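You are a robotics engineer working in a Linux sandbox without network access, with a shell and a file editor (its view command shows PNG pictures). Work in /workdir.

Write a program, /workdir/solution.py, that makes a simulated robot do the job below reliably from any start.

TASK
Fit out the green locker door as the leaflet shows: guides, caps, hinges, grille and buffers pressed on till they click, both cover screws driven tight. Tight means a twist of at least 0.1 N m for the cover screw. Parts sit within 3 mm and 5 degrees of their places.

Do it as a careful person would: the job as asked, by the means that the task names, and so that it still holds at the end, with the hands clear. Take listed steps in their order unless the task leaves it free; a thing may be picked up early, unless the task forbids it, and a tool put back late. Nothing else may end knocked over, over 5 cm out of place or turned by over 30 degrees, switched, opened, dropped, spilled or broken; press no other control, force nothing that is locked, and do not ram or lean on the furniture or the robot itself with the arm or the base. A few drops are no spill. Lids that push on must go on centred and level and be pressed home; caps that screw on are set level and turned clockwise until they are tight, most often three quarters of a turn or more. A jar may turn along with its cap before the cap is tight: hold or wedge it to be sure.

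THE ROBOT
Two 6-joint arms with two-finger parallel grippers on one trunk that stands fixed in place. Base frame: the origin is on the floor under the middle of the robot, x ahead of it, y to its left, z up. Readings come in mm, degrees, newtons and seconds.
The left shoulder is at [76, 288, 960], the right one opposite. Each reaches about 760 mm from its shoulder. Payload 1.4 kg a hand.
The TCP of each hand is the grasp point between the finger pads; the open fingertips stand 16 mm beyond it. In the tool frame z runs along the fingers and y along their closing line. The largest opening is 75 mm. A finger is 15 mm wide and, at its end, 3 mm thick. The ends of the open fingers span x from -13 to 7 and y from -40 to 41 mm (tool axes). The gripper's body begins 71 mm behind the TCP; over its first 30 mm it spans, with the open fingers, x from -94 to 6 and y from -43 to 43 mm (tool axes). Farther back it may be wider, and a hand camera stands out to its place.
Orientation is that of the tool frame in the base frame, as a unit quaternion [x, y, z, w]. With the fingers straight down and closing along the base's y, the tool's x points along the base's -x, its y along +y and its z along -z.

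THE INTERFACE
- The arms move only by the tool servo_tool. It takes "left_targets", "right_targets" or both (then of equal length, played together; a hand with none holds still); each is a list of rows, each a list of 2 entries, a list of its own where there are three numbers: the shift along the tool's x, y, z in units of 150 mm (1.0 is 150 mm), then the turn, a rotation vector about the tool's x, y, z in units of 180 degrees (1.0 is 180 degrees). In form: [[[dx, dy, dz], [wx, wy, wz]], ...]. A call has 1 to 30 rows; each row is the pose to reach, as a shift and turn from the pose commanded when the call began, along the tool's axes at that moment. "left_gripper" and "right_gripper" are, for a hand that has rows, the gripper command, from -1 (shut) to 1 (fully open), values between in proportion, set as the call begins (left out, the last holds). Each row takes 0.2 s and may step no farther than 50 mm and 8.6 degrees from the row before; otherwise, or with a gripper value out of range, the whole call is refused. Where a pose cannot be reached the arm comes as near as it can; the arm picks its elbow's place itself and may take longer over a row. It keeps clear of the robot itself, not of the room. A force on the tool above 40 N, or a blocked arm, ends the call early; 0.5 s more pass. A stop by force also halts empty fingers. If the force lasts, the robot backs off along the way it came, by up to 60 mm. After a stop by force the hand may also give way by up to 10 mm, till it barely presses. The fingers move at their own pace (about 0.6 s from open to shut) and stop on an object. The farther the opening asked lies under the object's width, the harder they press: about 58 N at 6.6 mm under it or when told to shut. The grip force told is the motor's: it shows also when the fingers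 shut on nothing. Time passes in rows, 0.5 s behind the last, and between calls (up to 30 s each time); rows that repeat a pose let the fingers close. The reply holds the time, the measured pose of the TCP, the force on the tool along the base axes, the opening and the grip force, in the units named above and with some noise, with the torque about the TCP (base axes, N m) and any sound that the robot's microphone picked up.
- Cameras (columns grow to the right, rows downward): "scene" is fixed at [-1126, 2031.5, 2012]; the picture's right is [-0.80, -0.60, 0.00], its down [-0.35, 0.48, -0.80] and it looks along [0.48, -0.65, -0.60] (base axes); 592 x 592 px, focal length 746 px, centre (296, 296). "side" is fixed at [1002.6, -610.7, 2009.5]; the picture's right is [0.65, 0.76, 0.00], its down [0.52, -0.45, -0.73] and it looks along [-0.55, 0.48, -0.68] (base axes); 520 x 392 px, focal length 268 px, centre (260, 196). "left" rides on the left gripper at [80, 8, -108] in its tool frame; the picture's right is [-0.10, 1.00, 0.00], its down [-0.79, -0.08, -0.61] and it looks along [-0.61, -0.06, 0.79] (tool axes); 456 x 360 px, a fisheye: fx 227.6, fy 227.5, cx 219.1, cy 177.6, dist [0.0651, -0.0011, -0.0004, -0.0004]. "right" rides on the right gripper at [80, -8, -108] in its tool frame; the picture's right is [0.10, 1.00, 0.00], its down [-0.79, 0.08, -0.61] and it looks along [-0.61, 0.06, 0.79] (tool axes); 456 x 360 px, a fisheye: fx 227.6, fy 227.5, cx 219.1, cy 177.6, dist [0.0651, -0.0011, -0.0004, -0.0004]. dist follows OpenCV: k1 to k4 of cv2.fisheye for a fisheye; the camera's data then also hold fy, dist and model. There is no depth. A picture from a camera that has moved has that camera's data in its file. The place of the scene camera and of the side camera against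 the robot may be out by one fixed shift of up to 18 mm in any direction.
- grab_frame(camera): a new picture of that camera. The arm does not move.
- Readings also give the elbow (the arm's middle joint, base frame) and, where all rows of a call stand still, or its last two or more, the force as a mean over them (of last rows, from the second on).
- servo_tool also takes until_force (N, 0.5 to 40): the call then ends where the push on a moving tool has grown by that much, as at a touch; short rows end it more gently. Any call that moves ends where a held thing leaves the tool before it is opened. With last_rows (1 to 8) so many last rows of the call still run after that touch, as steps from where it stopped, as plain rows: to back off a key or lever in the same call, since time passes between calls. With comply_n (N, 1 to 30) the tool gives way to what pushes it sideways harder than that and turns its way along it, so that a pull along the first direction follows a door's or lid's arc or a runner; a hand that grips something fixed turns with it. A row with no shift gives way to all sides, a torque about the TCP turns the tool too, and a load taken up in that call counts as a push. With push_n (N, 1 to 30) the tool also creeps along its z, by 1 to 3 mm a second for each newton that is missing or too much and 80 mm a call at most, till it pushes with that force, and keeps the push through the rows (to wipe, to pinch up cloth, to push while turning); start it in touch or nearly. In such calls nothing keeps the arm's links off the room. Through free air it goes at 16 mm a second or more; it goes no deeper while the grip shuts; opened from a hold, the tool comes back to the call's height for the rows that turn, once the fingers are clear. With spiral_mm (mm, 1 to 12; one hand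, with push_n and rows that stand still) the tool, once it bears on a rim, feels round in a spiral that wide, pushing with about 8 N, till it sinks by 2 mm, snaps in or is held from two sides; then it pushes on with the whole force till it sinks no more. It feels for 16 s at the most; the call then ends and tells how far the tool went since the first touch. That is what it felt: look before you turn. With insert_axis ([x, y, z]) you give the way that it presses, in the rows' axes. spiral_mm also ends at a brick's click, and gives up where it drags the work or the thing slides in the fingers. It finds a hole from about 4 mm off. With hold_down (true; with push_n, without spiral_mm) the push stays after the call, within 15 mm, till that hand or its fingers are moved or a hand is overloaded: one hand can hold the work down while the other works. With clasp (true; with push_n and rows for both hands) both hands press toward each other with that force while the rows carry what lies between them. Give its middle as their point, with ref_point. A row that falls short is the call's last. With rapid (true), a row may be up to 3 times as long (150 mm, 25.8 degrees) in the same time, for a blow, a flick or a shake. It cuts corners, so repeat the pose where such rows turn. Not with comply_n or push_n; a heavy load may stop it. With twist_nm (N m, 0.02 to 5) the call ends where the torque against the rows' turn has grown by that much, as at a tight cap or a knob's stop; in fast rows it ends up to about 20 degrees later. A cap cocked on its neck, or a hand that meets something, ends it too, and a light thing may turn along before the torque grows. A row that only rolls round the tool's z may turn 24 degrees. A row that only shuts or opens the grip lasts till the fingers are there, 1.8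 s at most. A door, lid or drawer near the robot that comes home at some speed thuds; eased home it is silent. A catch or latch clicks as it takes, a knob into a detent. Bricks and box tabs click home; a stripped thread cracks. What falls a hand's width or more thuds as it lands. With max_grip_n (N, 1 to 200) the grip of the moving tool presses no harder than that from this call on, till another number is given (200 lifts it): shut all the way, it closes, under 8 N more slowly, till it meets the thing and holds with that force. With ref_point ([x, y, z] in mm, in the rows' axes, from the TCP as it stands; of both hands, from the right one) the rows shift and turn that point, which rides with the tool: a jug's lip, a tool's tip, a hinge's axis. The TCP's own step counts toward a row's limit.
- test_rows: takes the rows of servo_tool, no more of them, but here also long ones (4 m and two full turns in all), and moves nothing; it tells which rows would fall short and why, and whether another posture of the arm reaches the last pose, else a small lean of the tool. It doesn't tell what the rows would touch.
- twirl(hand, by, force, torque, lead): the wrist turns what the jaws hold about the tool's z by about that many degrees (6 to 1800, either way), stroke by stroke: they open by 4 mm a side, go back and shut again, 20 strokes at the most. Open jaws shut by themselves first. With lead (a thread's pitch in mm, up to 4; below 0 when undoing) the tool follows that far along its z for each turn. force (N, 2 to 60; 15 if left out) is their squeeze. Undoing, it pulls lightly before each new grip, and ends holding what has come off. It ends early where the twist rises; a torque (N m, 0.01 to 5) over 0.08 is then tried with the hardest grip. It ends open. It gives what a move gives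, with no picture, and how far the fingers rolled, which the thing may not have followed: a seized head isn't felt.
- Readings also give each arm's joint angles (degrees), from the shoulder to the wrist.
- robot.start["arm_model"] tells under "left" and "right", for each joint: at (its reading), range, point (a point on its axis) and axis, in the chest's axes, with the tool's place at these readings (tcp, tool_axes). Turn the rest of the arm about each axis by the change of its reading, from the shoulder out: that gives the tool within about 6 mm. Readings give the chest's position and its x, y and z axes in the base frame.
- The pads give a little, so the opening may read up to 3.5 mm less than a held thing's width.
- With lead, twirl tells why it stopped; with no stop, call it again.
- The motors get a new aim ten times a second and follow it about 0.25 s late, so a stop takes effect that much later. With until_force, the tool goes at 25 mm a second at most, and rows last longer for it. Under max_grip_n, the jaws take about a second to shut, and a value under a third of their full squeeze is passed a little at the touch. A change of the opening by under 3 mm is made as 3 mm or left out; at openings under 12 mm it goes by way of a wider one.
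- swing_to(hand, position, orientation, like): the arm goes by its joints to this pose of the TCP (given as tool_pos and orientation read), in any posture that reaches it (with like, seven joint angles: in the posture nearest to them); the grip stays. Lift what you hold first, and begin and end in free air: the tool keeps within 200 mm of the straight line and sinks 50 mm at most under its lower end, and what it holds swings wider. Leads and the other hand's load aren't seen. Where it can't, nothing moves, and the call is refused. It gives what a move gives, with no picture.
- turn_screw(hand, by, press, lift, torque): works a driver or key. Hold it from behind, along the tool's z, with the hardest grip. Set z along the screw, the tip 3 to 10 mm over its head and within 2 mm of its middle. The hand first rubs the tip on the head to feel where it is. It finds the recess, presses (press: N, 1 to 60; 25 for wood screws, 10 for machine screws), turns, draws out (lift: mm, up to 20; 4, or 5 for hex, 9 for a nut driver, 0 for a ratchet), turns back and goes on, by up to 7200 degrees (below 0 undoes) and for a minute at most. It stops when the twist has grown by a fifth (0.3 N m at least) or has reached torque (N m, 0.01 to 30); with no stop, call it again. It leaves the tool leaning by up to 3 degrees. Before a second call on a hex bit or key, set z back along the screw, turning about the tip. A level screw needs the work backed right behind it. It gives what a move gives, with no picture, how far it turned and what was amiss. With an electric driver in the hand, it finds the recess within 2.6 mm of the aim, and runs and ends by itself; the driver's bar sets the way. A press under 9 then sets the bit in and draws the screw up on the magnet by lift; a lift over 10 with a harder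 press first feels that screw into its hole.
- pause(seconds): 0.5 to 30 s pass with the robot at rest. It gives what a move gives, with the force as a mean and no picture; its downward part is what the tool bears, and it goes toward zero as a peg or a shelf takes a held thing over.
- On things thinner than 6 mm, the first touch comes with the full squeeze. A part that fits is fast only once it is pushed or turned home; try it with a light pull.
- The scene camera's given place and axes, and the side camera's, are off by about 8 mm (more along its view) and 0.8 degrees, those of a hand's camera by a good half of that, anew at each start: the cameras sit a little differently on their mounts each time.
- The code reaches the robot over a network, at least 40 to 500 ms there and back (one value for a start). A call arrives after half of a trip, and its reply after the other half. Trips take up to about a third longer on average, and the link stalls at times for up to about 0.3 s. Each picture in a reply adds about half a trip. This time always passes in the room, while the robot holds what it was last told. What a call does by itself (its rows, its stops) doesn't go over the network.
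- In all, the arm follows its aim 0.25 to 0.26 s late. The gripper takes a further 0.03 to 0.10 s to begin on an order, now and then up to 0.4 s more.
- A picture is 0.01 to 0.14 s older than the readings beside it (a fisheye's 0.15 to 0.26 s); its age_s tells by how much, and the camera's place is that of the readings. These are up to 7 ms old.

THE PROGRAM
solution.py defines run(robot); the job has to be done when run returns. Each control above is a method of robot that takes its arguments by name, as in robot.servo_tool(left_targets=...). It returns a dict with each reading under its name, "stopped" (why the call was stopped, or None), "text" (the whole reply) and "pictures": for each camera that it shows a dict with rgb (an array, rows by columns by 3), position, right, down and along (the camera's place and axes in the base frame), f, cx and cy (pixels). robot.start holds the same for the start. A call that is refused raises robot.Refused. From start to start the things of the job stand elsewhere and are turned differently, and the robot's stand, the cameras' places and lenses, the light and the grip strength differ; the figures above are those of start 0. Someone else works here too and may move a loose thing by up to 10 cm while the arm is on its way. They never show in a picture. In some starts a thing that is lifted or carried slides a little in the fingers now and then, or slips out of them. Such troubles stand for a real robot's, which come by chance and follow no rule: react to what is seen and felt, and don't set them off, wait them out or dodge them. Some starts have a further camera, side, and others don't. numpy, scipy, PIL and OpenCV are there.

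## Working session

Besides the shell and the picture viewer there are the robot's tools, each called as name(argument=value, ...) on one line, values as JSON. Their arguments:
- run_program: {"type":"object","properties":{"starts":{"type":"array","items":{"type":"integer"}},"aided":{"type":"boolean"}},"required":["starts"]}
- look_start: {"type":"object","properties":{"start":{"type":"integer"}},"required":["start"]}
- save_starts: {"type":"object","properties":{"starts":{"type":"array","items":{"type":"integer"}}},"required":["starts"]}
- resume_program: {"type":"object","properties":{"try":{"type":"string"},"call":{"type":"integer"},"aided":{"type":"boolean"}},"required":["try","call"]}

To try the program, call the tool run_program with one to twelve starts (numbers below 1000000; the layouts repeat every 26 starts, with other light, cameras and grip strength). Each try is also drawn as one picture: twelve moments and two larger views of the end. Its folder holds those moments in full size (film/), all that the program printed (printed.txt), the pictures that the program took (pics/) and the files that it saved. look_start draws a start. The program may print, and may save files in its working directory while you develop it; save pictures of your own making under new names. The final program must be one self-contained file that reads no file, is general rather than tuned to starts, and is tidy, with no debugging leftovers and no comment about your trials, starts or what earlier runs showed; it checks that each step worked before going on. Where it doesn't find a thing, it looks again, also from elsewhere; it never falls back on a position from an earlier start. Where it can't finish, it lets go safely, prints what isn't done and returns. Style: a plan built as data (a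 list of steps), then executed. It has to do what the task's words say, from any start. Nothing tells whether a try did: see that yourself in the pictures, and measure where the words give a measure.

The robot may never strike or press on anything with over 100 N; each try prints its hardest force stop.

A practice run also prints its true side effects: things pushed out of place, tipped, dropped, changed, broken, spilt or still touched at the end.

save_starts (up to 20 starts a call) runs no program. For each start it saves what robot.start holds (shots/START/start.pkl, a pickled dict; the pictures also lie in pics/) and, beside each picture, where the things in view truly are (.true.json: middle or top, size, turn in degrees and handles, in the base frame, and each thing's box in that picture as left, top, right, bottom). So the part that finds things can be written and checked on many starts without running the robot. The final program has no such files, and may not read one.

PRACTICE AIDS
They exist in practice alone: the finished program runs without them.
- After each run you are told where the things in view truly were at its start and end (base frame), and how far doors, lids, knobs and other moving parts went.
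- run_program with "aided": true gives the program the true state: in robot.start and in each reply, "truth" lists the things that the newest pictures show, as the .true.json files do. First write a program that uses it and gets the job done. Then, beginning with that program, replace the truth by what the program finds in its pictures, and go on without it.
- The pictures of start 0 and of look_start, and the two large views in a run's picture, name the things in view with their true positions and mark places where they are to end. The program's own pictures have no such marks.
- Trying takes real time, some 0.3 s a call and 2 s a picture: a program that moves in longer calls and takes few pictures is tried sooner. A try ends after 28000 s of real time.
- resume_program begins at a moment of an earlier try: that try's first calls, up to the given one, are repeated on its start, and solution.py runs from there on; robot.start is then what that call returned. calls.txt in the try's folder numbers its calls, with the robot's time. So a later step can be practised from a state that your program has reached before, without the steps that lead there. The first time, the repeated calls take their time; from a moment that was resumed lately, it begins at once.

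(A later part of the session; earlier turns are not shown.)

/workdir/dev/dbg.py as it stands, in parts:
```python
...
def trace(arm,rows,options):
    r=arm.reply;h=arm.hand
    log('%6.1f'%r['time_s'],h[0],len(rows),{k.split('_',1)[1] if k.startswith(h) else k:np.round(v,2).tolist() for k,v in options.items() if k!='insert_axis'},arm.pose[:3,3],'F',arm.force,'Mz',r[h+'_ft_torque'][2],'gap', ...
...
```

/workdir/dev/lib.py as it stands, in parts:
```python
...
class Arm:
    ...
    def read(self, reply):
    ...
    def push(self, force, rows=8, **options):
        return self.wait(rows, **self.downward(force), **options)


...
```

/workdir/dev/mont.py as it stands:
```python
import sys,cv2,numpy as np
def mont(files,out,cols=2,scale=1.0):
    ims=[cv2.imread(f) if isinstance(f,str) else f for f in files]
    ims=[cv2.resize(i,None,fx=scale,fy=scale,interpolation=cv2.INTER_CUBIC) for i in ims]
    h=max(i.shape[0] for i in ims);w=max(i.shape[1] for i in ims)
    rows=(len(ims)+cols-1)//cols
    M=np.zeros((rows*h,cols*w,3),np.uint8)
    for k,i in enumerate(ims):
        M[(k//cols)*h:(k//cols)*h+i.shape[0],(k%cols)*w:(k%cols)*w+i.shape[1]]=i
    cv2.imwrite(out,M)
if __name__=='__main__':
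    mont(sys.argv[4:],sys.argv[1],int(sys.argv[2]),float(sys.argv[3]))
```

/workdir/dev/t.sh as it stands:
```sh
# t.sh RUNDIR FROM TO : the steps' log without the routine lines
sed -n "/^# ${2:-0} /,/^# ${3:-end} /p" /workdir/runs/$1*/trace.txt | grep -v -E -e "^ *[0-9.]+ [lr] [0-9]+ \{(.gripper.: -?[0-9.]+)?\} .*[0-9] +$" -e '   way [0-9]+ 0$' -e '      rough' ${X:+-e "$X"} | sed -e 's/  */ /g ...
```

```bash
cd /workdir; X='look|eased|^    [a-z ]* \[' W=150 sh dev/t.sh 027_start9 10 14 | head -120; for s in 8 4 7; do grep -E 'heads|stroke .* [12] \[' runs/027_start$s/trace.txt; done; grep -h crack runs/027*/trace.txt | head
```

```text
# 10 fit cover screw call 597 real 880 cpu 215
 fetch 3.8 [16.3 -275.7 4.3] r p0 pad3 pitch0 sl0
 recheck True 14/0.51/1.05 [-0.2 0.3 -0. -0.5 0.2 2.9] 12/0.26/0.95 p58
1170.6 r 4 {1.5} [19.1 -276.4 17.1] F [-8.5 0.2 4.6] g26.9 
 deliver None [-138.1 -334.7 2.7]
 inhand False 13/0.51/1.42 [-0.7 1.1 -0. 0.8 0.5 1.4] 14/0.53/1.45 [-0.9 1.7 0.4 1.6 0.7 2.7] p59
1185.3 r 7 {2.0} [-144.4 -348.9 17.4] F [0. 0.3 6.2] g9.2 
 fetch 1.7 [-142.8 -345.1 4.6] r p0 pad3 pitch-24 sl0
 recheck True 9/0.52/0.53 [1.5 0.2 -0. 0.2 0.5 2.7] 6/0.33/0.39 p60
1204.8 r 4 {1.5} [-145.3 -352.8 18.7] F [0.5 -1.8 2.2] g26.2 
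 deliver 0 [-55. 68. 28.4]
 inhand True 9/0.43/0.87 [-0.2 -2.3 0.8 -3.6 -0.7 -1. ] 14/0.36/1.43 [1.2 -4. -0.4 -10.2 -6.2 -1.7] p61
1228.2 r 10 {3.0} [-64. 73. 51.2] F [-3.9 -5.4 7. ] g9.4 
 height [2.1 -3.9 -1.3 -6. -5.6 -5. ]
1229.8 r 4 {1.0} [-63.9 73.2 51.4] F [-1.1 0.8 4.7] g9.4 
 height [2.3 -3.7 -1.1 -6. -5.7 -5. ]
 inspect True False 7/0.34/0.63 [-0.3 0.2 -0.5 -0.6 -0.2 0. ] 4/0.40/0.25 [0.5 0.6 1.7 -1.9 -1.5 0. ] p62
# 11 fit cover screw call 646 real 950 cpu 224
 fetch 5.8 [-168.2 -264.9 4.5] l p0 pad4 pitch55 sl0
 recheck True 19/0.50/1.02 [0.4 0.6 0.1 -0.6 0.4 3.5] 10/-0.17/0.93 p63
1264.7 l 4 {1.5} [-169.2 -265.6 13.3] F [-2.2 7.3 4.7] g26.2 
 deliver None None
 any place 3.5
 inhand False 4/-0.07/0.56 [-1.8 2.5 -0.8 1.3 1.2 1.6] 5/-0.27/0.84 [-3. 5.3 -0.8 3.3 0.2 2.4] p64
1285.0 l 7 {2.0} [-125.6 299.4 15. ] F [-2.9 -0.9 5.1] g9.4 
 fetch 1.7 [-126.9 302.8 4.6] l p0 pad3 pitch-24 sl0
 recheck False 5/-0.30/0.56 [-0.8 -1. 0. 0. -0.1 -0.6] 7/-0.14/0.65 p65
 MISHAP the cover screw does not lie as it did
found cover screw [-128. 298. 5.] 55/0.37/1.17 True
 fetch 2.0 [-127.9 297.9 4.7] l p0 pad3 pitch-24 sl0
 recheck True 18/0.57/1.37 [-0.2 -0.1 -0. -0.2 0.4 2.5] p66
1337.8 l 4 {1.5} [-123.9 289.6 18.4] F [-4. 2.5 5.3] g26.2 
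 deliver 0 [-55. -68. 28.4]
 inhand False 9/0.42/0.75 [-0.5 0. -0.7 -0. 1.1 0. ] 10/0.41/0.84 [-0.7 0.2 -0.7 0.5 -5.9 -0.2] p67
1360.9 l 10 {3.0} [-64.9 -66. 51. ] F [-1.3 -1.5 5.8] g9.4 
 height [1.8 2.5 -0.8 0.7 -0.2 0.8]
1362.5 l 4 {1.0} [-64.9 -66. 51.1] F [-1. -1.5 5.3] g9.4 
 height [1.9 2.4 -0.8 0.7 -0.2 0.8]
 inspect True False 15/0.81/1.04 [-0.2 -0.1 -0.5 -0.4 -0.2 0. ] 15/0.85/1.03 [0.7 -0.2 -0.8 -1.1 0.1 0. ] p68
# 12 drive cover screw call 709 real 1038 cpu 239
1395.5 l 25 {twist_nm: 0.17} [-54.9 66.6 54.2] F [6.1 -4.7 -1.2] g9.7 
1396.8 l 3 {twist_nm: 0.17} [-55.3 67.1 53.8] F [6.2 -5.1 -4. ] g9.4 
 stroke 187.5 0 [-0.1 -0.5 -0.7 -0.2 -0.2 -0.7]
1415.7 l 25 {twist_nm: 0.17} [-54.6 66.6 55.1] F [6.3 -6.4 -0.5] g9.4 
1417.1 l 3 {twist_nm: 0.17} [-54.6 67.6 54.4] F [7.1 -6.2 0.5] g9.4 
 stroke 375.0 0 [0.7 -0.1 -0.1 -0. 0. -1.3]
1438.5 l 25 {twist_nm: 0.17} [-54.3 67.1 54.9] F [7.8 -5. 0.2] g9.2 
1439.9 l 3 {twist_nm: 0.17} [-54.7 67.5 54.3] F [7.6 -5.7 -0.4] g9.4 
 stroke 562.5 0 [0.5 -0.1 -0.2 0. 0. -0.7]
1458.6 l 25 {twist_nm: 0.17} [-54.1 67.1 54.7] F [7.4 -6.3 -0.6] g9.4 
1459.9 l 3 {twist_nm: 0.17} [-54.5 68. 54.2] F [3.1 -2. 0.4] g9.4 
 stroke 750.0 0 [0.7 0.3 -0.3 -0.1 -0.4 -0.7]
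1478.6 l 25 {twist_nm: 0.17} [-54.6 66.9 55.5] F [6.9 -4.7 0.2] g9.4 
1479.9 l 3 {twist_nm: 0.17} [-54.9 67.2 54.6] F [6. -4.6 0.3] g9.4 
 stroke 937.5 0 [0.3 -0.4 0.1 -0.1 -0.1 -0.9]
1502.0 l 24 {twist_nm: 0.17} [-53.9 67.4 55.5] F [6. -5.4 -1.1] g9.4 
1503.3 l 3 {twist_nm: 0.17} [-55. 67.2 54.9] F [6. -3. -1.1] g9.4 
 stroke 1125.0 0 [0.2 -0.5 0.4 0.2 -0. -0.4]
1524.1 l 24 {twist_nm: 0.17} [-54.7 66.5 54.9] F [6.2 -6.5 -2. ] g9.4 
1525.5 l 3 {twist_nm: 0.17} [-55. 67.1 54.1] F [7.4 -5.2 -0.8] g9.4 
 stroke 1312.5 0 [0.2 -0.6 -0.4 -0. -0. -1.4]
1544.1 l 25 {twist_nm: 0.17} [-54.9 66.5 54.8] F [7.2 -4.7 0.9] g9.4 
1545.5 l 3 {twist_nm: 0.17} [-54.9 67.3 54.1] F [7.8 -6.7 0.6] g9.4 
 stroke 1500.0 0 [0.4 -0.3 -0.4 0.2 0.1 -1.3]
1564.4 l 25 {twist_nm: 0.17} [-54.5 66.9 55.4] F [6.2 -5.8 -0.3] g9.4 
1565.7 l 3 {twist_nm: 0.17} [-54.6 67.6 54.6] F [5.8 -6. -0.2] g9.4 
 stroke 1687.5 0 [0.7 -0.1 0.1 0.3 0.2 -1.3]
1585.4 l 25 {twist_nm: 0.17} [-55.1 66.9 54.8] F [6.8 -5.6 -0.3] g9.4 
1586.7 l 3 {twist_nm: 0.17} [-54.9 67.8 54. ] F [6.6 -6.1 1.4] g9.4 
 stroke 1875.0 0 [0.3 0.1 -0.5 -0. 0.1 -1.3]
1607.1 l 25 {twist_nm: 0.17} [-54.4 67.2 55. ] F [3.9 -4.3 -1.4] g9.4 
1608.4 l 3 {twist_nm: 0.17} [-54.9 67.6 54.5] F [5.6 -4.4 -1.6] g9.4 
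 stroke 2062.5 0 [0.3 -0.1 -0. 0.3 0. -1. ]
1629.0 l 25 {twist_nm: 0.17} [-53.6 67.3 54.5] F [-1.3 1.7 -0.7] g9.4 the torque grew by the amount asked; the commanded pose is now the measured one 
 stroke 2190.0 1 [1.3 -0.3 0. -0. -0.3 -3.3]
1642.3 l 24 {twist_nm: 0.17} [-53.6 68.8 55.2] F [7.8 -2.9 2.1] g8.7 the torque grew by the amount asked; the commanded pose is now the measured one 
 stroke 2220.0 2 [1.1 0.5 0.7 0. 0.4 1.9]
 heads 11/0.27/0.94 7/0.19/0.64 5/-0.00/0.50 2/-0.20/0.33 p69
# 13 drive cover screw call 838 real 1266 cpu 243
1677.4 r 24 {twist_nm: 0.17} [-54.2 -68.1 54.2] F [5.4 0.9 0.4] g9.4 
1678.8 r 3 {twist_nm: 0.17} [-54.7 -68.2 53.7] F [6.9 2.2 -0.9] g9.4 
 stroke 187.5 0 [0.1 0.2 -0.8 -0.1 0.2 -1. ]
1697.7 r 25 {twist_nm: 0.17} [-54. -67.8 55.4] F [6.8 2.5 -0.1] g9.4 
1699.0 r 3 {twist_nm: 0.17} [-54.5 -67.5 54.6] F [7.7 3.2 0.2] g9.4 
 stroke 375.0 0 [0.3 0.9 0.1 -0.1 0.4 -0.8]
1718.2 r 25 {twist_nm: 0.17} [-54.5 -67.3 55.5] F [6.2 1.7 0.1] g9.4 
1719.5 r 3 {twist_nm: 0.17} [-54.7 -68.1 54.8] F [5.5 2.6 1.3] g9.4 
 stroke 562.5 0 [0.1 0.3 0.3 -0.1 0.5 -1. ]
1737.8 r 25 {twist_nm: 0.17} [-54. -68. 55.2] F [7.5 3. -0.4] g9.4 
1739.1 r 3 {twist_nm: 0.17} [-54.8 -67.5 54.3] F [7.1 2.2 -0.4] g9.4 
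 stroke 750.0 0 [0. 0.9 -0.2 0. 0. -1.3]
1759.4 r 25 {twist_nm: 0.17} [-54.3 -67.5 54.7] F [6.3 1.6 0.4] g9.4 
1760.8 r 3 {twist_nm: 0.17} [-54.9 -67.3 54.1] F [6.2 3. 0.2] g9.4 
 stroke 937.5 0 [-0.1 1. -0.4 0. 0.3 -1.1]
1780.5 r 25 {twist_nm: 0.17} [-54.1 -67.3 55.5] F [5.2 2. 0.2] g9.4 
1781.8 r 3 {twist_nm: 0.17} [-54.6 -67.2 54.7] F [4.8 2.6 0.6] g9.4 
 stroke 1125.0 0 [0.2 1.1 0.2 0.1 0.2 -0.7]
1801.1 r 24 {twist_nm: 0.17} [-54.4 -67.4 55.4] F [6.2 1.7 0.6] g9.4 
1802.4 r 3 {twist_nm: 0.17} [-54.7 -67.4 54.7] F [6.4 2.6 1.3] g9.4 
 stroke 1312.5 0 [0.1 0.9 0.2 0.1 0. -1. ]
1822.2 r 24 {twist_nm: 0.17} [-54.3 -67.2 55.4] F [6.8 1.9 -1. ] g9.4 
1823.6 r 3 {twist_nm: 0.17} [-54.9 -67.7 54.3] F [-5.2 -0.7 0.2] g9.4 
 stroke 1500.0 0 [-0.1 0.6 -0.2 0.2 -0.1 -1. ]
1843.7 r 25 {twist_nm: 0.17} [-54.3 -67.6 55.2] F [7.3 3.3 -0.3] g9.4 
1845.0 r 3 {twist_nm: 0.17} [-54.5 -67.7 54.5] F [6.9 2.2 0. ] g9.4 
 stroke 1687.5 0 [0.3 0.6 -0. 0. 0.2 -1.1]
1863.2 r 25 {twist_nm: 0.17} [-54.2 -67.9 55.1] F [7.7 3.8 0.3] g9.4 
1864.5 r 3 {twist_nm: 0.17} [-54.2 -68.4 54.6] F [6.1 3.8 0.3] g9.4 
 stroke 1875.0 0 [0.6 -0. 0.1 0. 0.2 -1.1]
1886.3 r 24 {twist_nm: 0.17} [-54.9 -67.6 54.8] F [7.5 2.3 -0.5] g9.4 
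1887.6 r 3 {twist_nm: 0.17} [-54.9 -67.9 54. ] F [7.9 3.2 -0.5] g9.4 
 stroke 2062.5 0 [-0.1 0.5 -0.5 0. 0.2 -0.9]
1907.3 r 24 {twist_nm: 0.17} [-54.2 -67.2 54.3] F [-10.2 -3.9 0.7] g9.4 the torque grew by the amount asked; the commanded pose is now the measured on
 stroke 2182.5 1 [0.4 0.8 -0.2 0.3 -0.1 -1.3]
1921.2 r 25 {twist_nm: 0.17} [-55.2 -66.6 55. ] F [4.6 5.9 2. ] g9.2 the torque grew by the amount asked; the commanded pose is now the measured one 
 stroke 2212.5 2 [-0. 1. 0.5 -0.2 0.4 -3.7]
 heads 11/0.43/1.35 8/0.30/0.84 4/0.06/0.51 3/-0.12/0.37 p70
# 14 fit grille call 968 real 1496 cpu 248  stroke 2190.0 1 [ 0.9 -0.6 -0.1  0.1 -0.2  2.3]
  stroke 2220.0 2 [ 0.9 -0.7 -0.7  0.2 -0.2 -1.2]
  heads 8/0.50/0.86 3/0.37/0.34 3/0.17/0.35 1/-0.12/0.27
  stroke 667.5 1 [ 0.6  0.5 -0.4  0.2  0.3  3. ]
  stroke 2205.0 1 [ 0.6  0.5  0.4 -0.   0.3  1.5]
  stroke 2235.0 2 [ 0.3  0.5 -0.3 -0.3  0.1  2.8]
  heads 9/0.42/0.80 5/0.36/0.44 4/0.12/0.38 3/-0.12/0.35
  stroke 2190.0 1 [-0.2  0.4 -0.1  0.  -0.   3.3]
  stroke 2220.0 2 [ 0.   0.1 -0.2  0.1  0.2 -3.5]
  heads 9/0.70/0.89 7/0.60/0.56 5/0.46/0.44 3/0.24/0.33
  stroke 2242.5 1 [ 0.6 -1.  -1.   0.3 -1.   2.7]
  stroke 2272.5 2 [ 0.6 -0.3  0.6 -0.   0.1 -2.4]
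  heads 10/0.58/0.94 8/0.46/0.64 6/0.26/0.49 4/0.02/0.42
  stroke 2227.5 1 [ 0.2 -0.9 -0.8 -0.1 -0.2 -1.8]
  stroke 2257.5 2 [ 1.3  1.2 -0.7  0.6  0.2 -1.5]
  heads 6/0.17/0.70 4/0.11/0.41 2/-0.04/0.28 2/-0.31/0.26
  stroke 2212.5 1 [ 0.2  1.1 -0.1  0.3 -0.1  1.7]
  stroke 2242.5 2 [ 0.1  0.1 -1.3  0.1  0.1 -2.2]
  heads 11/0.81/1.17 8/0.81/0.62 7/0.46/0.59 4/0.13/0.40
```

```bash
cd /workdir; X='look|^    [a-z ]* \[' W=150 sh dev/t.sh 027_start9 17 18 | head -70;  X='look|^    [a-z ]* \[' W=150 sh dev/t.sh 027_start7 17 18 | head -50
```

```text
# 17 fit stiffener call 1122 real 1671 cpu 274
 fetch 0.3 [-162. -0.7 4.3] r p0 pad1 pitch14 sl0
 recheck True 579/1.77/1.73 [-0.4 2.1 0. 0. 0. -0. ] 360/1.27/0.74 p86
 eased [0.1 0.3 0.2 -0.3 0.2 -0.1] 
 deliver None None
 any place 0.4
 inhand False 579/1.74/1.43 [-0.1 -1. -1.5 0.2 -0.5 -0.2] 585/1.75/1.48 [-0.1 -2.4 -2.3 0.6 -0.3 -0.3] p87
2239.2 r 7 {2.0} [-160.2 18.8 21.1] F [-4.1 -5.1 4.8] g25.8 
 fetch 0.3 [-160.7 19. 4.2] r p0 pad1 pitch15 sl0
 recheck True 568/1.76/1.66 [-0. 1.7 -0. 0. 0. 0. ] 367/1.27/0.79 p88
 eased [0.1 0.3 0.4 0.1 -0.4 -0.2] 
2256.9 r 6 {} [-161.9 17.4 30.7] F [-3.7 -3.7 -0.9] g25.8 the held thing left the tool; the commanded pose is now the measured one 
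 MISHAP the held thing left the tool; the commanded pose is now the measured one
 deliver None None
 any place 0.4
 inhand True 476/1.47/0.91 [-0.9 1. 1.7 1.5 2. -0. ] 572/1.76/1.53 [-0.2 -1.2 -6.1 0.3 -0.3 -0.1] p89
2265.8 r 7 {2.0} [-160.3 17.9 24.6] F [-1.9 -5.1 5.7] g25.8 
 fetch 0.3 [-160.7 18.4 4.2] r p0 pad1 pitch14 sl0
 recheck True 571/1.76/1.74 [0.7 1. -0. 0. -0. 0. ] 373/1.29/0.86 p90
 eased [0.1 -0.2 0. 0.1 -0.2 -0.3] 
 deliver None None
 any place 0.4
 inhand False 680/1.73/1.60 [-0.2 -0.9 -0.2 0.1 -0.1 0.3] 678/1.74/1.59 [-0.2 -1.6 -0.3 0.3 -0.1 0.3] p91
2290.0 r 7 {2.0} [-160. 19. 18.5] F [-2.2 -3.7 5.8] g39.1 
 fetch 0.3 [-160.2 20.4 4.3] r p0 pad1 pitch15 sl0
 recheck True 565/1.76/1.67 [0.3 0.9 -0. 0. 0. -0.1] 370/1.28/0.90 p92
 eased [-0.1 -0.2 -0. 0.3 -0.1 0.1] 
 deliver None None
 any place 0.3
 inhand False 676/1.74/1.57 [-0.2 -1.5 -0.3 0.1 0.1 0.3] 673/1.74/1.55 [-0.2 -0.7 -0.5 0.1 0.1 0.4] p93
2314.2 r 7 {2.0} [-158.6 20.1 18.7] F [-3.5 -5. 4.7] g39.1 
 fetch 0.3 [-158.8 20.5 4.4] r p0 pad1 pitch14 sl0
 recheck True 565/1.75/1.61 [-0.2 2.8 0. 0. -0. 0. ] 381/1.29/0.86 p94
 eased [-0.3 -0.1 -0.2 0.2 0.1 0. ] 
2331.7 r 6 {} [-160.8 21.2 31.8] F [0.2 0.5 -0.7] g25.5 the held thing left the tool; the commanded pose is now the measured one 
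 MISHAP the held thing left the tool; the commanded pose is now the measured one
 deliver None None
 any place 0.4
 inhand False 497/1.40/1.26 [-1.1 1.3 1. 0.2 2.6 0.4] 510/1.50/1.23 [-0.9 -9.4 -1.2 -2. 2.4 0.4] p95
2340.9 r 7 {2.0} [-161.5 16.5 26.5] F [0.1 -3. 5.2] g25.5 
 fetch 0.3 [-161.8 18.2 4.2] r p0 pad1 pitch14 sl0
 recheck True 563/1.76/1.64 [1.3 -0.8 -0.1 0. 0. 0.1] 377/1.33/0.86 p96
 eased [0.2 -0.1 0.5 0.1 -0.1 0.2] 
2357.8 r 6 {} [-162.3 14.9 33.6] F [0.8 0.4 -2.1] g25.5 the held thing left the tool; the commanded pose is now the measured one 
 MISHAP the held thing left the tool; the commanded pose is now the measured one
 deliver None None
 any place 0.3
 inhand False 487/1.41/1.17 [-1.2 1.1 1.7 0.1 2.8 0.2] 511/1.51/1.25 [-0.9 -4.1 -0.7 -2.5 2.6 0. ] p97
2367.1 r 7 {2.0} [-161.3 16.9 25.5] F [2.5 2.3 5.6] g25.5 
 fetch 0.3 [-161.7 18.3 4.3] r p0 pad1 pitch15 sl0
 recheck True 566/1.76/1.71 [1.1 -1.2 -0.1 0. 0. 0.1] 376/1.31/0.89 p98
 eased [-0. -0.1 0.1 -0.1 0.2 -0.2] 
2382.9 r 6 {} [-162. 13.8 34.4] F [-0.3 0.7 -1.9] g25.5 the held thing left the tool; the commanded pose is now the measured one 
 MISHAP the held thing left the tool; the commanded pose is now the measured one
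 deliver None None
 any place 0.4
 inhand False 488/1.42/1.14 [-1.1 -0.2 1.4 -0.1 2.5 0.4] 511/1.50/1.22 [-0.9 -8.5 -0.4 -2.3 2.4 0.3] p99
2392.0 r 7 {2.0} [-161.3 16.8 26.4] F [0.6 -1.6 5.8] g25.5 
 fetch 0.3 [-161.7 18.5 4.3] r p0 pad1 pitch15 sl0
 recheck True 565/1.76/1.69 [1.3 -0.2 -0.1 0. 0. -0. ] 376/1.33/0.86 p100
 eased [-0. 0. 0.4 -0. 0. 0.2] 
2408.7 r 6 {} [-161.9 15. 32.4] F [3. 2.4 -1.9] g25.5 the held thing left the tool; the commanded pose is now the measured one 
 MISHAP the held thing left the tool; the commanded pose is now the measured one
 deliver None None
 any place 0.3
 inhand True 489/1.41/1.16 [-1. 3.8 2.2 0.5 2.9 -0.2] 566/1.76/1.50 [-0.2 -0.7 -7.3 0.2 0.2 -0.1] p101
2417.4 r 7 {2.0} [-159.4 20.8 26.5] F [1.7 0.1 7.7] g25.5 
 fetch 0.3 [-159.4 21.5 4.2] r p0 pad1 pitch14 sl0
 recheck True 561/1.76/1.66 [0.1 2.5 0. 0. -0. -0. ] 370/1.31/0.82 p102

# 17 fit stiffener call 1101 real 1733 cpu 259
 fetch 0.4 [-162.1 0.6 4.5] l p0 pad1 pitch-19 sl0
 recheck True 528/1.69/1.35 [0.5 -0.4 0. 0. 0. -0. ] 375/1.53/0.52 p83
 eased [-0.4 0.5 0.8 0.1 -0.3 -0. ] 
 deliver None None
 any place 0.5
 inhand False 556/1.64/1.28 [-0.4 0.8 -0.4 1.7 0.9 -0.2] 558/1.64/1.30 [-0.4 -2.6 -0.6 1.1 1. -0.1] p84
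2218.5 l 7 {2.0} [-159.4 86. 19.5] F [0. 0.3 2.3] g39.0 
 fetch 0.3 [-159.4 88.2 4.2] l p0 pad1 pitch-24 sl0
 recheck True 538/1.69/1.58 [0. -1.4 -0.1 -0. 0. 0.2] 356/1.51/0.42 p85
 eased [0.1 0.1 0.2 -0.2 -0.2 -0.2] 
2243.4 l 6 {} [-160.7 91.1 31.7] F [1.2 0.2 -1.1] g25.8 the held thing left the tool; the commanded pose is now the measured one 
 MISHAP the held thing left the tool; the commanded pose is now the measured one
 deliver None None
 any place 0.5
 inhand False 388/1.57/0.78 [0.1 -1.4 -2.9 0.2 -0.3 -0.1] 402/1.37/1.14 [-1. 2. 1.7 6.1 2.7 0.5] p86
2264.2 l 7 {2.0} [-160. 87.5 29. ] F [-2. -0.5 4.4] g25.8 
 fetch 0.3 [-160. 89.2 4.4] l p0 pad1 pitch-24 sl0
 recheck True 552/1.67/1.63 [0.1 -2.3 -0.1 -0. 0. 0.1] 373/1.48/0.69 p87
 eased [-0.5 0.3 -0.1 -0.1 0. -0.3] 
 deliver None None
 any place 0.5
 inhand False 453/1.63/1.32 [-0.3 0.1 -1.4 -0.3 0.1 -0.3] 457/1.64/1.36 [-0.3 -1.4 -2.9 -0.3 0.7 -0.3] p88
2306.7 l 7 {2.0} [-159.7 85.6 21.9] F [-5.5 4.2 5.5] g25.8 
 fetch 0.3 [-160.1 88.9 4.3] l p0 pad1 pitch-24 sl0
 recheck True 531/1.70/1.37 [0.1 1.7 -0.1 0. 0. 0.1] 381/1.48/0.74 p89
 eased [-0.1 1. 0.3 0.7 0.8 0.2] 
 deliver 0 [22. 0. 2.8]
 inhand False 360/1.41/0.85 [-0.3 0.6 -0.1 1.3 0.9 0.2] 361/1.42/0.87 [-0.6 6.7 -0.6 1.4 1.3 0.4] p90
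 eased [1.4 -1.1 1.5 -0.6 0.4 -0.1] 
2351.4 l 10 {5.0} [22.5 -0.7 37.3] F [-5.7 3.1 5.9] g25.8 
 height [0.3 -2.8 14.7 -1.2 0.5 -0.2]
2352.9 l 4 {1.0} [22.5 -0.8 37.8] F [-6.9 2.3 2.9] g25.8 
 height [0.4 -2.9 15.2 -1.2 0.5 -0.2]
 height [1.8 -1.3 16.8 -1.4 0.4 -0. ]
 inhand False 378/1.46/0.98 [0.1 0.4 -0.1 0.8 -0.1 -0.1] 381/1.47/0.98 [-0.2 3.3 0.5 2.4 0.1 0.1] p91
 eased [-0.4 0.1 -0.6 0.6 0.6 0.2] 
2363.9 l 10 {5.0} [21.2 1.2 37.4] F [-5.8 1.8 6.9] g25.8 
 height [-0.8 0.1 12.9 0.6 0.6 0.1]
2365.4 l 4 {1.0} [21.4 1.3 38. ] F [10.7 -3.2 2.8] g25.8 
 height [-0.5 0.1 13.5 0.6 0.5 0.1]
 height [-0.3 -0.2 14.9 0.3 0.4 0.1]
 inhand False 378/1.46/0.98 [0.1 -0.5 -0.1 -0.6 -0. -0.2] 380/1.46/0.97 [-0. 1.9 -0.3 -0. 0.3 -0. ] p92
 eased [1.8 -0.8 1.1 -0. -0. -0.2] 
2376.4 l 10 {5.0} [22.6 0.5 37.8] F [-3.6 0.8 6.9] g25.8 
 height [0.8 -1.2 12.9 -0.1 0.3 -0.1]
2386.4 l 10 {8.0, spiral_mm: 8} [19.5 -2.3 24. ] F [-0.4 0.4 2. ] g25.8 it sank and bears again, or is held from two sides went since the first touch:
 height [-1.6 -6.3 -0.6 -6.1 -1.8 -0.4]
2388.0 l 4 {1.0} [19.7 -2.2 24. ] F [-11.1 2.6 6.5] g25.8 
```

```bash
cd /workdir; X='look|^    [a-z ]* \[' W=140 sh dev/t.sh 027_start8 14 15 | head -70;  X='look|^    [a-z ]* \[' W=140 sh dev/t.sh 027_start4 3 4 | head -70
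```

```text
# 14 fit grille call 837 real 1437 cpu 170
 fetch 1.9 [65. -334.6 7.8] r p0 pad3 pitch49 sl0
 recheck True 203/0.37/2.34 [-0.2 0.3 0.1 -0. 0. 0.2] 89/0.33/1.44 p55
 eased [2.3 -0.5 1.1 0.1 -0.4 0.1] 
 deliver 2 [76. -0. 5.3]
 inhand False 60/0.46/1.14 [-0.1 0. 0.4 -0.1 0.2 -0.1] 59/0.44/1.14 [-0.1 -0.5 0.4 -0.2 0.2 -0. ] p56
 eased [0.2 0.3 0.3 0.6 0.1 0.1] 
1975.1 r 10 {5.0} [74.2 -5. 26.5] F [-12.3 -4.3 8.6] g34.9 
 height [1.1 5.3 0.9 2.7 -0.1 0.7]
1976.8 r 4 {1.0} [74.5 -4.8 27. ] F [-6.4 -1.6 4.1] g34.9 
 height [1.4 5.6 1.4 2.8 -0.1 0.8]
 inspect False False 16/0.01/0.25 [-0.5 0.5 1. -0.5 -0.3 1. ] 107/0.29/1.58 [1.2 0.6 5.8 3.9 -9.1 0.3] p57
 inspect False False 265/0.74/1.18 [0.5 3.1 0.9 -0.4 -1.4 0.4] 382/0.85/1.70 [1.1 4.2 5.1 4.1 -9. 0.4] p58
 inspect False False 317/0.57/0.79 [0.5 2.9 0.2 0.2 0.2 0.4] 746/0.90/1.79 [1.2 4.2 5.5 4.1 -10.1 0.5] p59
 eased [-0.5 -0.1 -1. -0.2 0.1 -0.2] 
 press [-0.8 -4. -5.3 -3.9 9.6 -0.4]
2022.9 r 8 {4.0} [74.5 4.6 40.2] F [-10.7 -4.9 7.4] g26.2 
2025.6 r 8 {5.0} [75.9 3.6 39.1] F [-5.6 -0.7 7. ] g26.2 
2028.2 r 8 {25.0} [83.8 3.7 34.9] F [-14. -2.4 26.2] g26.2 
2031.0 r 8 {30.0} [82.3 2.6 28.3] F [-13.4 -1. 30.2] g26.2 
2033.0 r 5 {1.0} [82.4 3.7 40.2] F [-8.2 -4. 3. ] g26.2 
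 inspect False False -10/-0.11/0.02 [0.5 0.4 0.4 -0.8 -1.2 0.9] 22/0.24/0.04 [1. 3.7 4.7 3.1 -15. -1.9] p60
 inspect False False 42/-0.05/0.27 [-0.5 0.1 0.9 -1.3 -2.1 -0.3] 104/0.20/0.34 [1.6 4.4 4.8 4.1 -15.3 -0.1] p61
 inspect False False 4/-0.15/0.15 [-0.4 -0.2 0.8 -0.4 -2.1 -0.1] 135/0.16/0.29 [1.9 4.3 5.1 3.8 -17.5 -0.2] p62
found grille [89. 4. 15.] 795/1.13/1.57 True
 fetch inf [89. 4.4 15.2] 
 rough [(2.0), (2.1), (2.2)]
 recheck True 233/1.15/1.43 [-0.4 -0.3 0.1 0. -0. 0.1] p63
 eased [-0.1 -0.4 -0.3 0.1 -0.1 -0. ] 
 deliver None None
 any place 1.5
 inhand False 343/0.82/2.12 [-1.2 -1.3 -0.1 -1. 3. 0.5] 361/0.86/2.27 [1.1 -2.8 1.4 -1.8 -4.1 0.8] p64
2140.2 r 7 {2.0} [35.2 -311.7 29.9] F [1.6 0.1 5.3] g35.5 
 fetch 1.7 [35.7 -314.1 7.7] r p0 pad2 pitch-15 sl0
 recheck True 113/0.52/0.72 [-0.8 -0. 0. -0. 0. 0.3] p65
 eased [-1.2 -0.7 -1.8 -0.1 0.4 0.1] 
 deliver 3 [76. 0. 6.5]
 inhand True 298/0.93/1.82 [0.7 -0.1 0.5 3.5 -1.5 0.8] 352/0.93/2.11 [0.2 1.3 2.5 1.2 -2.4 0. ] p66
 MISHAP the grille sits badly in the fingers
 deliver None None
 any place 1.6
 inhand False 376/0.84/2.32 [-0.1 0.1 0. 0.7 0.2 -0. ] 351/0.84/2.14 [0. 0.8 -0.1 0.6 1.6 0. ] p67
2203.3 r 7 {2.0} [-27.1 -320.5 21. ] F [5.8 -0.6 7.1] g35.0 
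 fetch 1.7 [-29.2 -323.6 7.7] r p0 pad2 pitch-15 sl0
 recheck True 338/1.18/2.21 [-0.4 0.7 0.1 -0. 0. 0. ] p68
 eased [0.3 0.2 0.7 0.1 -0.3 0.1] 
 deliver 3 [76. 0. 6.5]
 inhand False 334/0.91/2.09 [0.2 0.3 0.4 2.8 -0.1 0.6] 351/0.90/2.17 [-0.7 0.7 2.3 2.3 0.8 0.5] p69
 eased [-0.3 -0.4 -1.7 2.1 -0.1 0.6] 
2252.9 r 10 {5.0} [71. -3.1 29.2] F [-5.1 -2.5 7.9] g34.9 
 height [0.4 1.7 -0.8 2.5 -0.3 0.6]
2254.7 r 4 {1.0} [71.4 -2.9 29.7] F [9.1 0.4 4.1] g34.9 
 height [0.8 1.8 -0.2 2.6 -0.4 0.6]
 inspect False False 285/1.00/1.76 [0.6 -0.5 0.3 1.1 -1.9 0.8] 341/0.96/2.26 [-0.5 0.5 3.4 0.6 -2. 0.6] p70
 inspect True False 593/0.96/1.95 [-0.1 -0.2 1.8 0.1 -1.1 0.5] 597/0.96/1.97 [-0.1 -0.2 1.8 0.1 -1.2 0.5] p71
 eased [0.4 0.4 0.3 -0. -0.3 -0.2] 
 press [-0.9 0.2 -1. -0. 0.8 -0.5]
2291.4 r 8 {4.0} [71.8 -0.9 37.4] F [-13.1 -5.3 6.7] g26.2 
2293.2 r 4 {5.0} [72.7 0.2 37.5] F [-12.7 -6.5 5.8] g26.2 
2295.8 r 8 {25.0} [72.6 -1.4 31.5] F [-8.5 -1.8 25.6] g26.2 heard: snap
2297.8 r 5 {1.0} [73.8 1.4 37.5] F [-0.8 -0.1 0.9] g26.2 
 inspect True True 226/0.90/1.96 [-0. 0. 0.1 -0.2 -0.6 -0.4] 243/0.83/2.16 [-2. -0.1 1.3 -0.2 -0.6 -0.3] p72
# 15 fit hinge call 999 real 1653 cpu 202
# 3 fit barrel call 140 real 286 cpu 96
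 fetch 1.6 [-67.6 265.8 14.3] l p0 pad0 pitch0 sl0
 recheck True 47/0.65/1.49 [0.2 0.3 0.1 -0. 0. -1.6] 5/-0.55/0.60 10/-0.23/0.55 29/0.07/1.28 p9
 eased [-0.2 0.2 -0.5 0.1 -0. -0.2] 
 deliver None [-153.7 227. 0. ]
 inhand False 31/0.33/1.54 [-0.1 0.5 -0.2 1.7 0.3 1.6] 32/0.33/1.62 [0.6 -0.3 -1.5 2.1 -0.1 1.7] p10
 301.9 l 7 {2.0} [-152.4 227.3 21.1] F [3.2 -3.6 4.8] g14.4 
 fetch 0.3 [-150. 223.2 13.4] r p0 pad2 pitch0 sl0
 recheck True 32/0.69/1.01 [-0.2 -1.3 0. 0. 0. 0.1] -2/-0.74/0.42 3/-0.33/0.41 14/0.13/0.59 p11
 eased [0.4 0.5 0.3 0.1 -0.1 -0.3] 
 deliver 0 [-55. 22. 2.8]
 inhand False 26/0.23/1.08 [-0.3 -0.7 -0. -0.2 0.8 0. ] 25/0.22/1.06 [-0.4 -1.2 0.8 -0.1 1.2 0.4] p12
 eased [0.1 -0.2 0.5 -0.1 0.4 -0. ] 
 343.9 r 10 {5.0} [-54.4 22.3 41. ] F [-0.9 -1.5 7.6] g14.2 
 height [0.5 0.1 8.7 -0. 0.3 -0.1]
 345.3 r 4 {1.0} [-54.3 22.2 41.1] F [-5.8 -3.1 3.5] g14.2 
 height [0.7 -0. 8.8 -0. 0.2 -0.1]
 height [0.6 0.4 9.6 -0.1 0.1 0. ]
 inhand False 31/0.26/1.35 [0.2 -0.1 0. -0.5 -0.5 -0.3] 31/0.26/1.33 [0.3 -0.1 0.1 -0.4 -0.6 -0.3] p13
 eased [-0.1 -0.2 1. -0.7 -0.2 -0.5] 
 353.5 r 10 {5.0} [-54.9 22.1 35.3] F [-8.2 -5.2 6.8] g14.2 
 height [0.2 -0.4 3.3 -0.6 -0.2 -0.5]
 355.8 r 8 {9.0} [-55.4 21.9 34.3] F [5.1 3.3 12.8] g14.2 
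 height [-0.2 -0.7 2.2 -0.7 -0.2 -0.5]
 357.1 r 4 {1.0} [-54.7 22.1 35.3] F [-9.8 -5.6 3.3] g14.2 
 height [0.5 -0.5 3.2 -0.8 -0.1 -0.5]
 height [-0.2 -0.3 4. -1. -0.1 -0.4]
 inhand False 28/0.22/1.20 [0. 0.2 0. 0.6 -0.1 -0.2] 27/0.22/1.18 [-0. 0.6 -0.3 1. -0.1 -0.2] p14
 eased [-0.6 -0.2 0.5 0.4 0.4 0.1] 
 367.2 r 10 {5.0} [-55.9 21.5 41.4] F [-5.2 -2.4 7.9] g14.2 
 height [-1. -0.6 9.4 0.4 0.5 0.1]
 383.9 r 10 {8.0, spiral_mm: 8} [-56. 26. 40.5] F [-8.4 -5.9 9.5] g14.2 the right tool went since the first touch: [0.3, 2.7, -0.4]
 height [-1.2 2.3 8.5 -2.6 0.6 0.4]
 385.3 r 4 {1.0} [-55.7 26.8 41.4] F [-5.8 -4.9 4.2] g14.2 
 height [-0.9 3.3 9.4 -2.3 0.7 0.4]
 height [-0.6 0.7 10.6 -2.6 0.7 0.2]
 inhand False 30/0.15/1.36 [-0.1 -0. -0.1 -0. 0.3 0.5] 30/0.16/1.34 [-0.2 0.4 -0.7 -0. 0.3 0.5] p15
 eased [4. 2.8 0.6 2.4 -0.4 0.1] 
 393.5 r 10 {5.0} [-50.7 25.8 41.6] F [5.6 4.1 10.7] g14.2 
 height [4.6 4.8 9.2 2.3 -0.4 0.2]
 394.9 r 4 {1.0} [-50.9 25.4 42. ] F [-9.8 -3.7 2.4] g14.2 
 height [4.4 4.4 9.6 2.3 -0.3 0.1]
 height [4.6 6.7 10.9 2.5 -0.5 0.4]
 inhand False 28/0.22/1.21 [0. -0.1 0. -0.4 -0.2 -0.1] 28/0.21/1.19 [0.1 -0.3 0.3 -0.4 -0.3 -0.1] p16
 eased [-0.5 -0.2 0.4 0.1 0.9 -0.8] 
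 403.1 r 10 {5.0} [-55.1 20.4 42.2] F [3.4 3.2 7.3] g14.2 
 height [-0.5 -1.4 9.1 -0.3 0.6 -0.8]
 420.0 r 10 {8.0, spiral_mm: 8} [-56. 26.3 40.6] F [-9.5 -5.4 9.9] g14.2 the right tool went since the first touch: [0.2, 2.5, -0.2]
 height [-1.4 2.6 7.5 -3.9 0.6 -0.1]
 421.4 r 4 {1.0} [-55.6 26.9 42.1] F [-11.2 -8.6 3.6] g14.2 
 height [-1. 3.3 9. -3.6 0.7 -0.2]
 height [-1.1 1.1 9.7 -3.9 0.8 -0.3]
 MISHAP the barrel did not find its seat
 deliver None None
 any place 0.4
 inhand False 29/-0.11/1.48 [0.4 -0.4 0.1 -1. -1. 0.3] 26/-0.21/1.51 [2. -3. 3.2 -2.5 -2.8 0.5] p17
 441.3 r 7 {2.0} [15.8 -90.2 33. ] F [-5.6 -1.3 3.5] g14.2 
 fetch 0.5 [14.5 -86.3 16.2] r p0 pad2 pitch4 sl0
 recheck True 49/0.79/1.53 [-0.2 -0.2 0.1 0. 0. -0.4] 1/-0.73/0.65 15/-0.06/0.72 26/0.29/1.00 p18
 eased [-0.4 0.3 0.6 0.1 0.2 0.3] 
 deliver 0 [-55. 22. 2.8]
 inhand False 31/0.56/1.02 [0.2 0.9 -0. 0.6 -0.4 -0.5] 28/0.55/0.86 [0.2 1.1 1.5 -2.4 -0.7 -0.3] p19
 eased [-0.1 -0. -0.9 0.8 -0.4 -0.1] 
 475.1 r 10 {5.0} [-55.1 22.9 34.6] F [3.5 0.5 8.2] g14.2 
 height [0.1 0.6 2.3 0.7 -0.4 -0. ]
 477.3 r 8 {9.0} [-55.2 23. 34.1] F [3.2 0.3 11.5] g14.2 
 height [-0.1 0.6 1.8 0.7 -0.4 -0. ]
 478.7 r 4 {1.0} [-55.2 22.7 34.4] F [1.5 0.1 3.5] g14.2 
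 height [0. 0.4 2. 0.8 -0.4 0. ]
```

```bash
cd /workdir; cat > dev/h.py <<'EOF'
import sys,re,glob
# per step: list of heights after each push(1) and inspect results
for run in sys.argv[1:]:
  for d in sorted(glob.glob('/workdir/runs/%s*'%run)):
    print('==',d[-12:])
    L=open(d+'/trace.txt').read().split('\n');out='';prev=''
    for l in L:
        if l.startswith('# '): out+='\n'+' '.join(l.split()[1:5]).replace(' fit','').replace(' call','')+':'
        elif l.startswith('  height') and "'push_n': 1.0" in prev:
            v=[float(x) for x in re.findall(r'-?[\d.]+',l)];out+=' (%.0f,%.0f|%.1f)'%tuple(v[:3])
        elif l.startswith('  inspect'):
            v=[float(x) for x in re.findall(r'-?[\d.]+',l.split('[')[1].split(']')[0])];out+=' %s z%.1f'%(l.split()[1][0],v[2])
        elif 'snap' in l: out+=' snap'
        elif 'spiral' in l: out+=' S'
        elif 'MISHAP' in l: out+=' M'
        elif l.startswith('  press'): out+=' P'
        prev=l
    print('\n'.join(x[:150] for x in out.split('\n') if not x.endswith(':') and x))
EOF
python dev/h.py 027
```

```text
== s/027_start4
1 lock case: (-0,1|4.2) (-1,3|3.8) (-1,0|-1.2) T z-0.0
2 follower: (-1,0|0.3) T z0.1
3 barrel: (1,-0|8.8) (0,-0|3.2) S (-1,3|9.4) (4,4|9.6) S (-1,3|9.0) M (0,0|2.0) F z0.2 F z0.1 F z-0.7 (-1,-0|0.4) T z0.3
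4 dead bolt: (-1,-3|7.9) (-2,-2|2.9) F z-0.3 F z-0.4 F z0.4 (-0,1|2.4) T z0.3
5 rod guide: snap T z-0.0
6 rod guide: M (0,0|-0.8) snap T z-0.2
7 latch rod: M (1,0|5.6) (-1,1|5.0) T z0.3
8 latch rod: (-0,-4|-3.2) T z0.3
9 lock cover: (1,0|4.4) (0,-0|-1.3) T z-0.2
10 cover screw: (1,-2|-2.2) T z-0.5
11 cover screw: (1,-2|-0.6) T z-0.2
14 grille: (1,1|-0.5) T z0.5 P snap T z0.1
15 hinge: (4,0|7.0) (2,-1|5.4) S S (-6,4|2.8) T z0.4 P T z0.8 P S snap T z0.3
16 hinge: (3,0|-0.9) T z0.2 P T z0.2 P S snap T z-0.1
17 stiffener: (0,0|0.8) T z-0.1
18 push cap: snap T z0.4
19 push cap: snap T z0.6
21 buffer: M
== s/027_start7
0 gather far parts: M
1 lock case: (-0,-0|-0.1) T z-0.2
2 follower: (-1,-1|9.2) (0,0|9.1) (-2,-0|-0.7) T z-0.0
3 barrel: (-1,-3|3.2) (-0,-2|2.8) T z0.0
4 dead bolt: (1,1|2.4) T z0.6
5 rod guide: M snap T z-0.0
6 rod guide: snap T z-0.2
7 latch rod: (-0,-0|1.8) T z-0.1
8 latch rod: (-0,-6|-4.2) T z0.4
9 lock cover: (1,0|1.0) F z0.9 F z1.0 F z2.1 (1,-0|-0.9) T z0.0
10 cover screw: (1,-2|-1.1) T z-0.4
11 cover screw: M (1,-1|-1.4) T z-0.3
14 grille: (-1,2|1.1) T z1.1 P snap T z-0.0
15 hinge: (5,-0|2.1) F z-0.1 F z-0.4 F z-0.4 P F z0.0 F z0.1 F z0.0 M (3,-1|8.8) (1,-1|8.5) S (0,2|0.8) T z0.5 P snap T z0.1
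16 hinge: (4,-1|2.7) F z0.5 T z1.3 P snap T z-0.3
17 stiffener: M (0,-3|15.2) (-0,0|13.5) S (-1,-6|-0.6) T z-0.0
18 push cap: snap T z0.1
19 push cap: snap T z0.4
20 buffer: (0,0|8.7) (1,-1|8.8) S (2,-1|9.1) (1,-0|9.4) S (1,4|9.4) M M
21 buffer: snap T z0.0
== s/027_start8
1 lock case: (-0,0|0.4) T z0.0
2 follower: (0,0|-0.6) T z0.1
3 barrel: (-0,-0|9.3) (-0,0|1.0) T z0.2
4 dead bolt: (2,-2|7.8) (2,1|1.1) F z0.2 F z0.3 F z1.5 (1,-1|2.2) T z0.4
5 rod guide: (3,0|5.0) (-1,0|1.3) snap T z-0.1
6 rod guide: snap T z0.0
7 latch rod: M (3,1|-1.6) T z-0.0
8 latch rod: (3,-4|10.5) (1,-2|-0.6) F z0.4 T z0.7
9 lock cover: (0,-0|-0.3) T z-0.1
10 cover screw: (2,-3|1.2) T z-0.4
11 cover screw: (1,-2|1.3) T z0.0
14 grille: (1,6|1.4) F z1.0 F z0.9 F z0.2 P F z0.4 F z0.9 F z0.8 M (1,2|-0.2) F z0.3 T z1.8 P snap T z0.1
15 hinge: snap T z-0.2
16 hinge: (2,-0|-0.1) T z0.3 P T z0.4 P S snap T z-0.3
17 stiffener: (1,0|15.4) (-1,0|13.2) (-1,2|-2.1) T z-0.0
18 push cap: snap T z0.1
19 push cap: snap T z0.6
== s/027_start9
1 lock case: (0,1|-0.7) T z-0.2
2 follower: (-1,1|-0.7) T z0.1
3 barrel: (1,0|1.6) F z0.1 F z-0.1 F z-0.2 (1,0|0.7) T z0.2
4 dead bolt: (0,0|2.1) T z0.6
5 rod guide: snap T z-0.3
6 rod guide: M snap T z-0.0
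7 latch rod: (0,-1|5.8) (1,-1|8.4) M (1,-0|11.4) (0,-0|9.5) S (2,6|-4.1) T z-0.1
8 latch rod: (1,-2|9.2) (1,-0|4.1) F z-0.4 F z-0.4 F z0.1 M (-0,-1|2.6) T z-0.1
9 lock cover: (1,-1|-1.2) T z-0.1
10 cover screw: (2,-4|-1.1) T z-0.5
11 cover screw: M (2,2|-0.8) T z-0.5
14 grille: snap T z0.2
15 hinge: (1,0|-0.7) F z0.7 T z0.9 P snap T z0.2
16 hinge: M (4,1|-1.6) T z0.2 P snap T z-0.1
17 stiffener: M M M M M M M (1,0|15.5) (0,1|-1.4) T z0.0
18 push cap: snap T z0.2
19 push cap: snap T z0.2
20 buffer: snap T z-0.0
```

```bash
cd /workdir; for s in 4 9 7 8; do echo "== $s"; X='look|^    [a-z ]* \[' W=170 sh dev/t.sh 027_start$s 3 5 | grep -E 'inspect|^#|fetch'; done; cat dev/m.py
```

```text
== 4
# 3 fit barrel call 140 real 286 cpu 96
 fetch 1.6 [-67.6 265.8 14.3] l p0 pad0 pitch0 sl0
 fetch 0.3 [-150. 223.2 13.4] r p0 pad2 pitch0 sl0
 fetch 0.5 [14.5 -86.3 16.2] r p0 pad2 pitch4 sl0
 inspect False False 0/0.19/0.03 [-0.3 -0.7 0.2 0.6 -0.4 -0.4] 18/0.55/0.40 [-1.5 -0.1 3.5 1.8 -8.7 -10.6] p20
 inspect False False -2/-0.04/0.13 [-0.1 -0.8 0.1 0.3 -0.8 0.7] 33/0.31/0.55 [-1.4 0.5 5.6 -0. -8.5 1.9] p21
 inspect False False 23/0.29/0.36 [-0.2 -0.6 -0.7 0.2 -1.5 0.8] 129/0.72/1.14 [-1.9 -0.5 2.3 2.3 -9.8 -0.6] p22
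 fetch 1.0 [-56.9 25.5 18.7] r p0 pad3 pitch27 sl-9
 inspect True False 35/0.59/1.43 [0.1 0.4 0.3 0.5 -0.1 -0.4] 36/0.54/1.48 [0.3 -2.2 2.5 0.4 -0.3 -0.5] p25
# 4 fit dead bolt call 289 real 488 cpu 127
 fetch 1.4 [40.9 254.7 8.7] l p1 pad3 pitch44 sl0
 inspect False False 17/0.99/0.43 [-0.7 0.3 -0.3 -0. -1. -0.1] 42/0.87/1.42 [-1.2 0.5 2.8 -1.2 0.4 -1.9] p29
 inspect False False 12/-0.22/0.42 [-0.7 0.2 -0.4 -0.1 0.4 -0.1] 37/-0.18/0.87 [-1. 0.5 2.9 0.2 0.3 0.1] p30
 inspect False False 36/-0.03/0.47 [-0.8 0.4 0.4 0.5 1. 0.6] 77/-0.04/0.96 [-1.1 0.7 3. -1.8 0.2 0.3] p31
 fetch 0.4 [-58.9 -25.3 15.7] r p1 pad2 pitch1 sl0
 inspect True False 32/0.89/0.76 [-0.2 -1. 0.3 1.2 -0.1 0.4] 31/0.86/0.67 [-0.4 0.1 2.7 2.5 -0.7 0.6] p34
# 5 fit rod guide call 360 real 561 cpu 135
== 9
# 3 fit barrel call 135 real 315 cpu 125
 fetch 0.3 [5. 223.7 14. ] l p0 pad2 pitch4 sl0
 inspect False False 3/0.18/0.21 [-0.4 -0.3 0.1 0.4 -0.1 0.9] 32/0.46/0.94 [-1.2 -0.6 3.5 0.2 -9.3 0.4] p11
 inspect False False 8/0.32/0.18 [-0.6 -0.2 -0.1 0.5 -0.4 1. ] 76/0.73/0.95 [-1.6 -1.1 3.5 -1.4 -7.9 -0.4] p12
 inspect False False 58/0.62/0.51 [-0.7 -0.6 -0.2 1.3 -2.4 1.4] 130/0.82/1.06 [-1.2 -0.7 2.5 0.3 -10.2 0.4] p13
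 fetch 0.6 [-56.2 25.4 18.9] r p0 pad2 pitch0 sl-10
 inspect True False 38/0.72/1.25 [0.3 0.5 0.2 -0.9 0.5 0.4] 37/0.68/1.23 [0.5 -0.8 1.6 -2.9 0.2 0.7] p16
# 4 fit dead bolt call 193 real 369 cpu 133
 fetch inf [164.3 280.2 -4.7] l p1 pad4 pitch41 sl0
 fetch 3.5 [63.6 254.7 6.8] l p1 pad4 pitch49 sl0
 fetch 0.5 [-143.6 370.3 7.7] l p1 pad2 pitch9 sl0
 inspect True False 41/1.14/0.89 [-0.7 -0.8 0.6 0.6 1.8 0.8] 39/1.09/0.70 [-0.2 1.7 4.2 -1.1 1.1 0.3] p23
# 5 fit rod guide call 264 real 447 cpu 145
== 7
# 3 fit barrel call 177 real 365 cpu 134
 fetch 0.5 [-140.5 341.3 14.1] l p0 pad2 pitch-15 sl0
 inspect True False 27/0.97/0.81 [0.4 -0.2 0. 0.1 -0.2 0.1] 26/0.80/0.73 [0.4 -2. 4.2 -2.2 -0.8 0.3] p15
# 4 fit dead bolt call 215 real 410 cpu 137
 fetch 0.8 [129.6 308.3 9. ] l p0 pad3 pitch35 sl0
 inspect True False 15/0.59/0.58 [0.6 0.2 0.6 -0.2 0.6 -0.5] 20/0.48/0.87 [0.4 0.7 3. 0.6 -1.7 1. ] p18
# 5 fit rod guide call 240 real 438 cpu 139
== 8
# 3 fit barrel call 127 real 283 cpu 93
 fetch 1.6 [-196.2 183.1 14. ] r p0 pad0 pitch10 sl0
 fetch 0.3 [-6.3 -256.6 13.4] r p0 pad2 pitch4 sl0
 inspect True False 29/0.72/1.01 [-0.2 0.5 0.2 -0.8 -0.4 0.2] 30/0.67/0.98 [0.4 -1.8 3.2 -2.1 -2.5 0.8] p12
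# 4 fit dead bolt call 189 real 358 cpu 107
 fetch 0.8 [44.2 253.3 8.7] l p0 pad3 pitch35 sl0
 inspect False False 17/0.69/0.67 [0.1 0.8 0.2 -0.4 -0. -0.5] 29/0.65/1.13 [2.1 0.8 2. 0.9 -0.8 0.1] p16
 inspect False False 27/-0.18/0.87 [-0.2 1. 0.3 -0.3 0.7 -0.1] 40/-0.16/1.02 [-0.3 0.9 2.9 0.4 2.3 -0.2] p17
 inspect False False 69/0.42/0.78 [-0. 0.9 1.5 1. 2. -0.5] 97/0.39/1.15 [-0.2 0.9 3.3 0.1 0.2 -0.2] p18
 fetch 0.4 [-58. -25.1 16. ] r p1 pad2 pitch5 sl0
 inspect True False 30/0.55/0.84 [-0.4 0.5 0.4 -2.3 0.6 -0.9] 33/0.48/0.86 [-0.2 0.5 3.8 0.4 0.6 0.4] p21
# 5 fit rod guide call 261 real 438 cpu 114
import sys,glob,cv2
from mont import mont
d=glob.glob('/workdir/runs/'+sys.argv[1]+'*')[0];fs=sorted(glob.glob(d+'/o/*.png'))
ks=[]
for a in sys.argv[2:]:
    if '-' in a: x,y=map(int,a.split('-'));ks+=range(x,y+1)
    elif a.isdigit(): ks.append(int(a))
    else: ks+=[int(f.split('/')[-1][:3]) for f in fs if a in f.split('/')[-1]]
ims=[]
for k in ks:
    for f in fs:
        if int(f.split('/')[-1][:3])==k:
            im=cv2.imread(f);s=260/max(im.shape[:2]);ims.append(cv2.resize(im,None,fx=s,fy=s,interpolation=cv2.INTER_AREA))
mont(ims,'/workdir/v/a.png',min(5,len(ims)),1)
```

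```bash
cd /workdir/dev; python m.py 027_start4 20-22 25 29-31 34 35; cp ../v/a.png ../v/b.png; python m.py 027_start8 12 16-18 21
```

```text
(no output)
```

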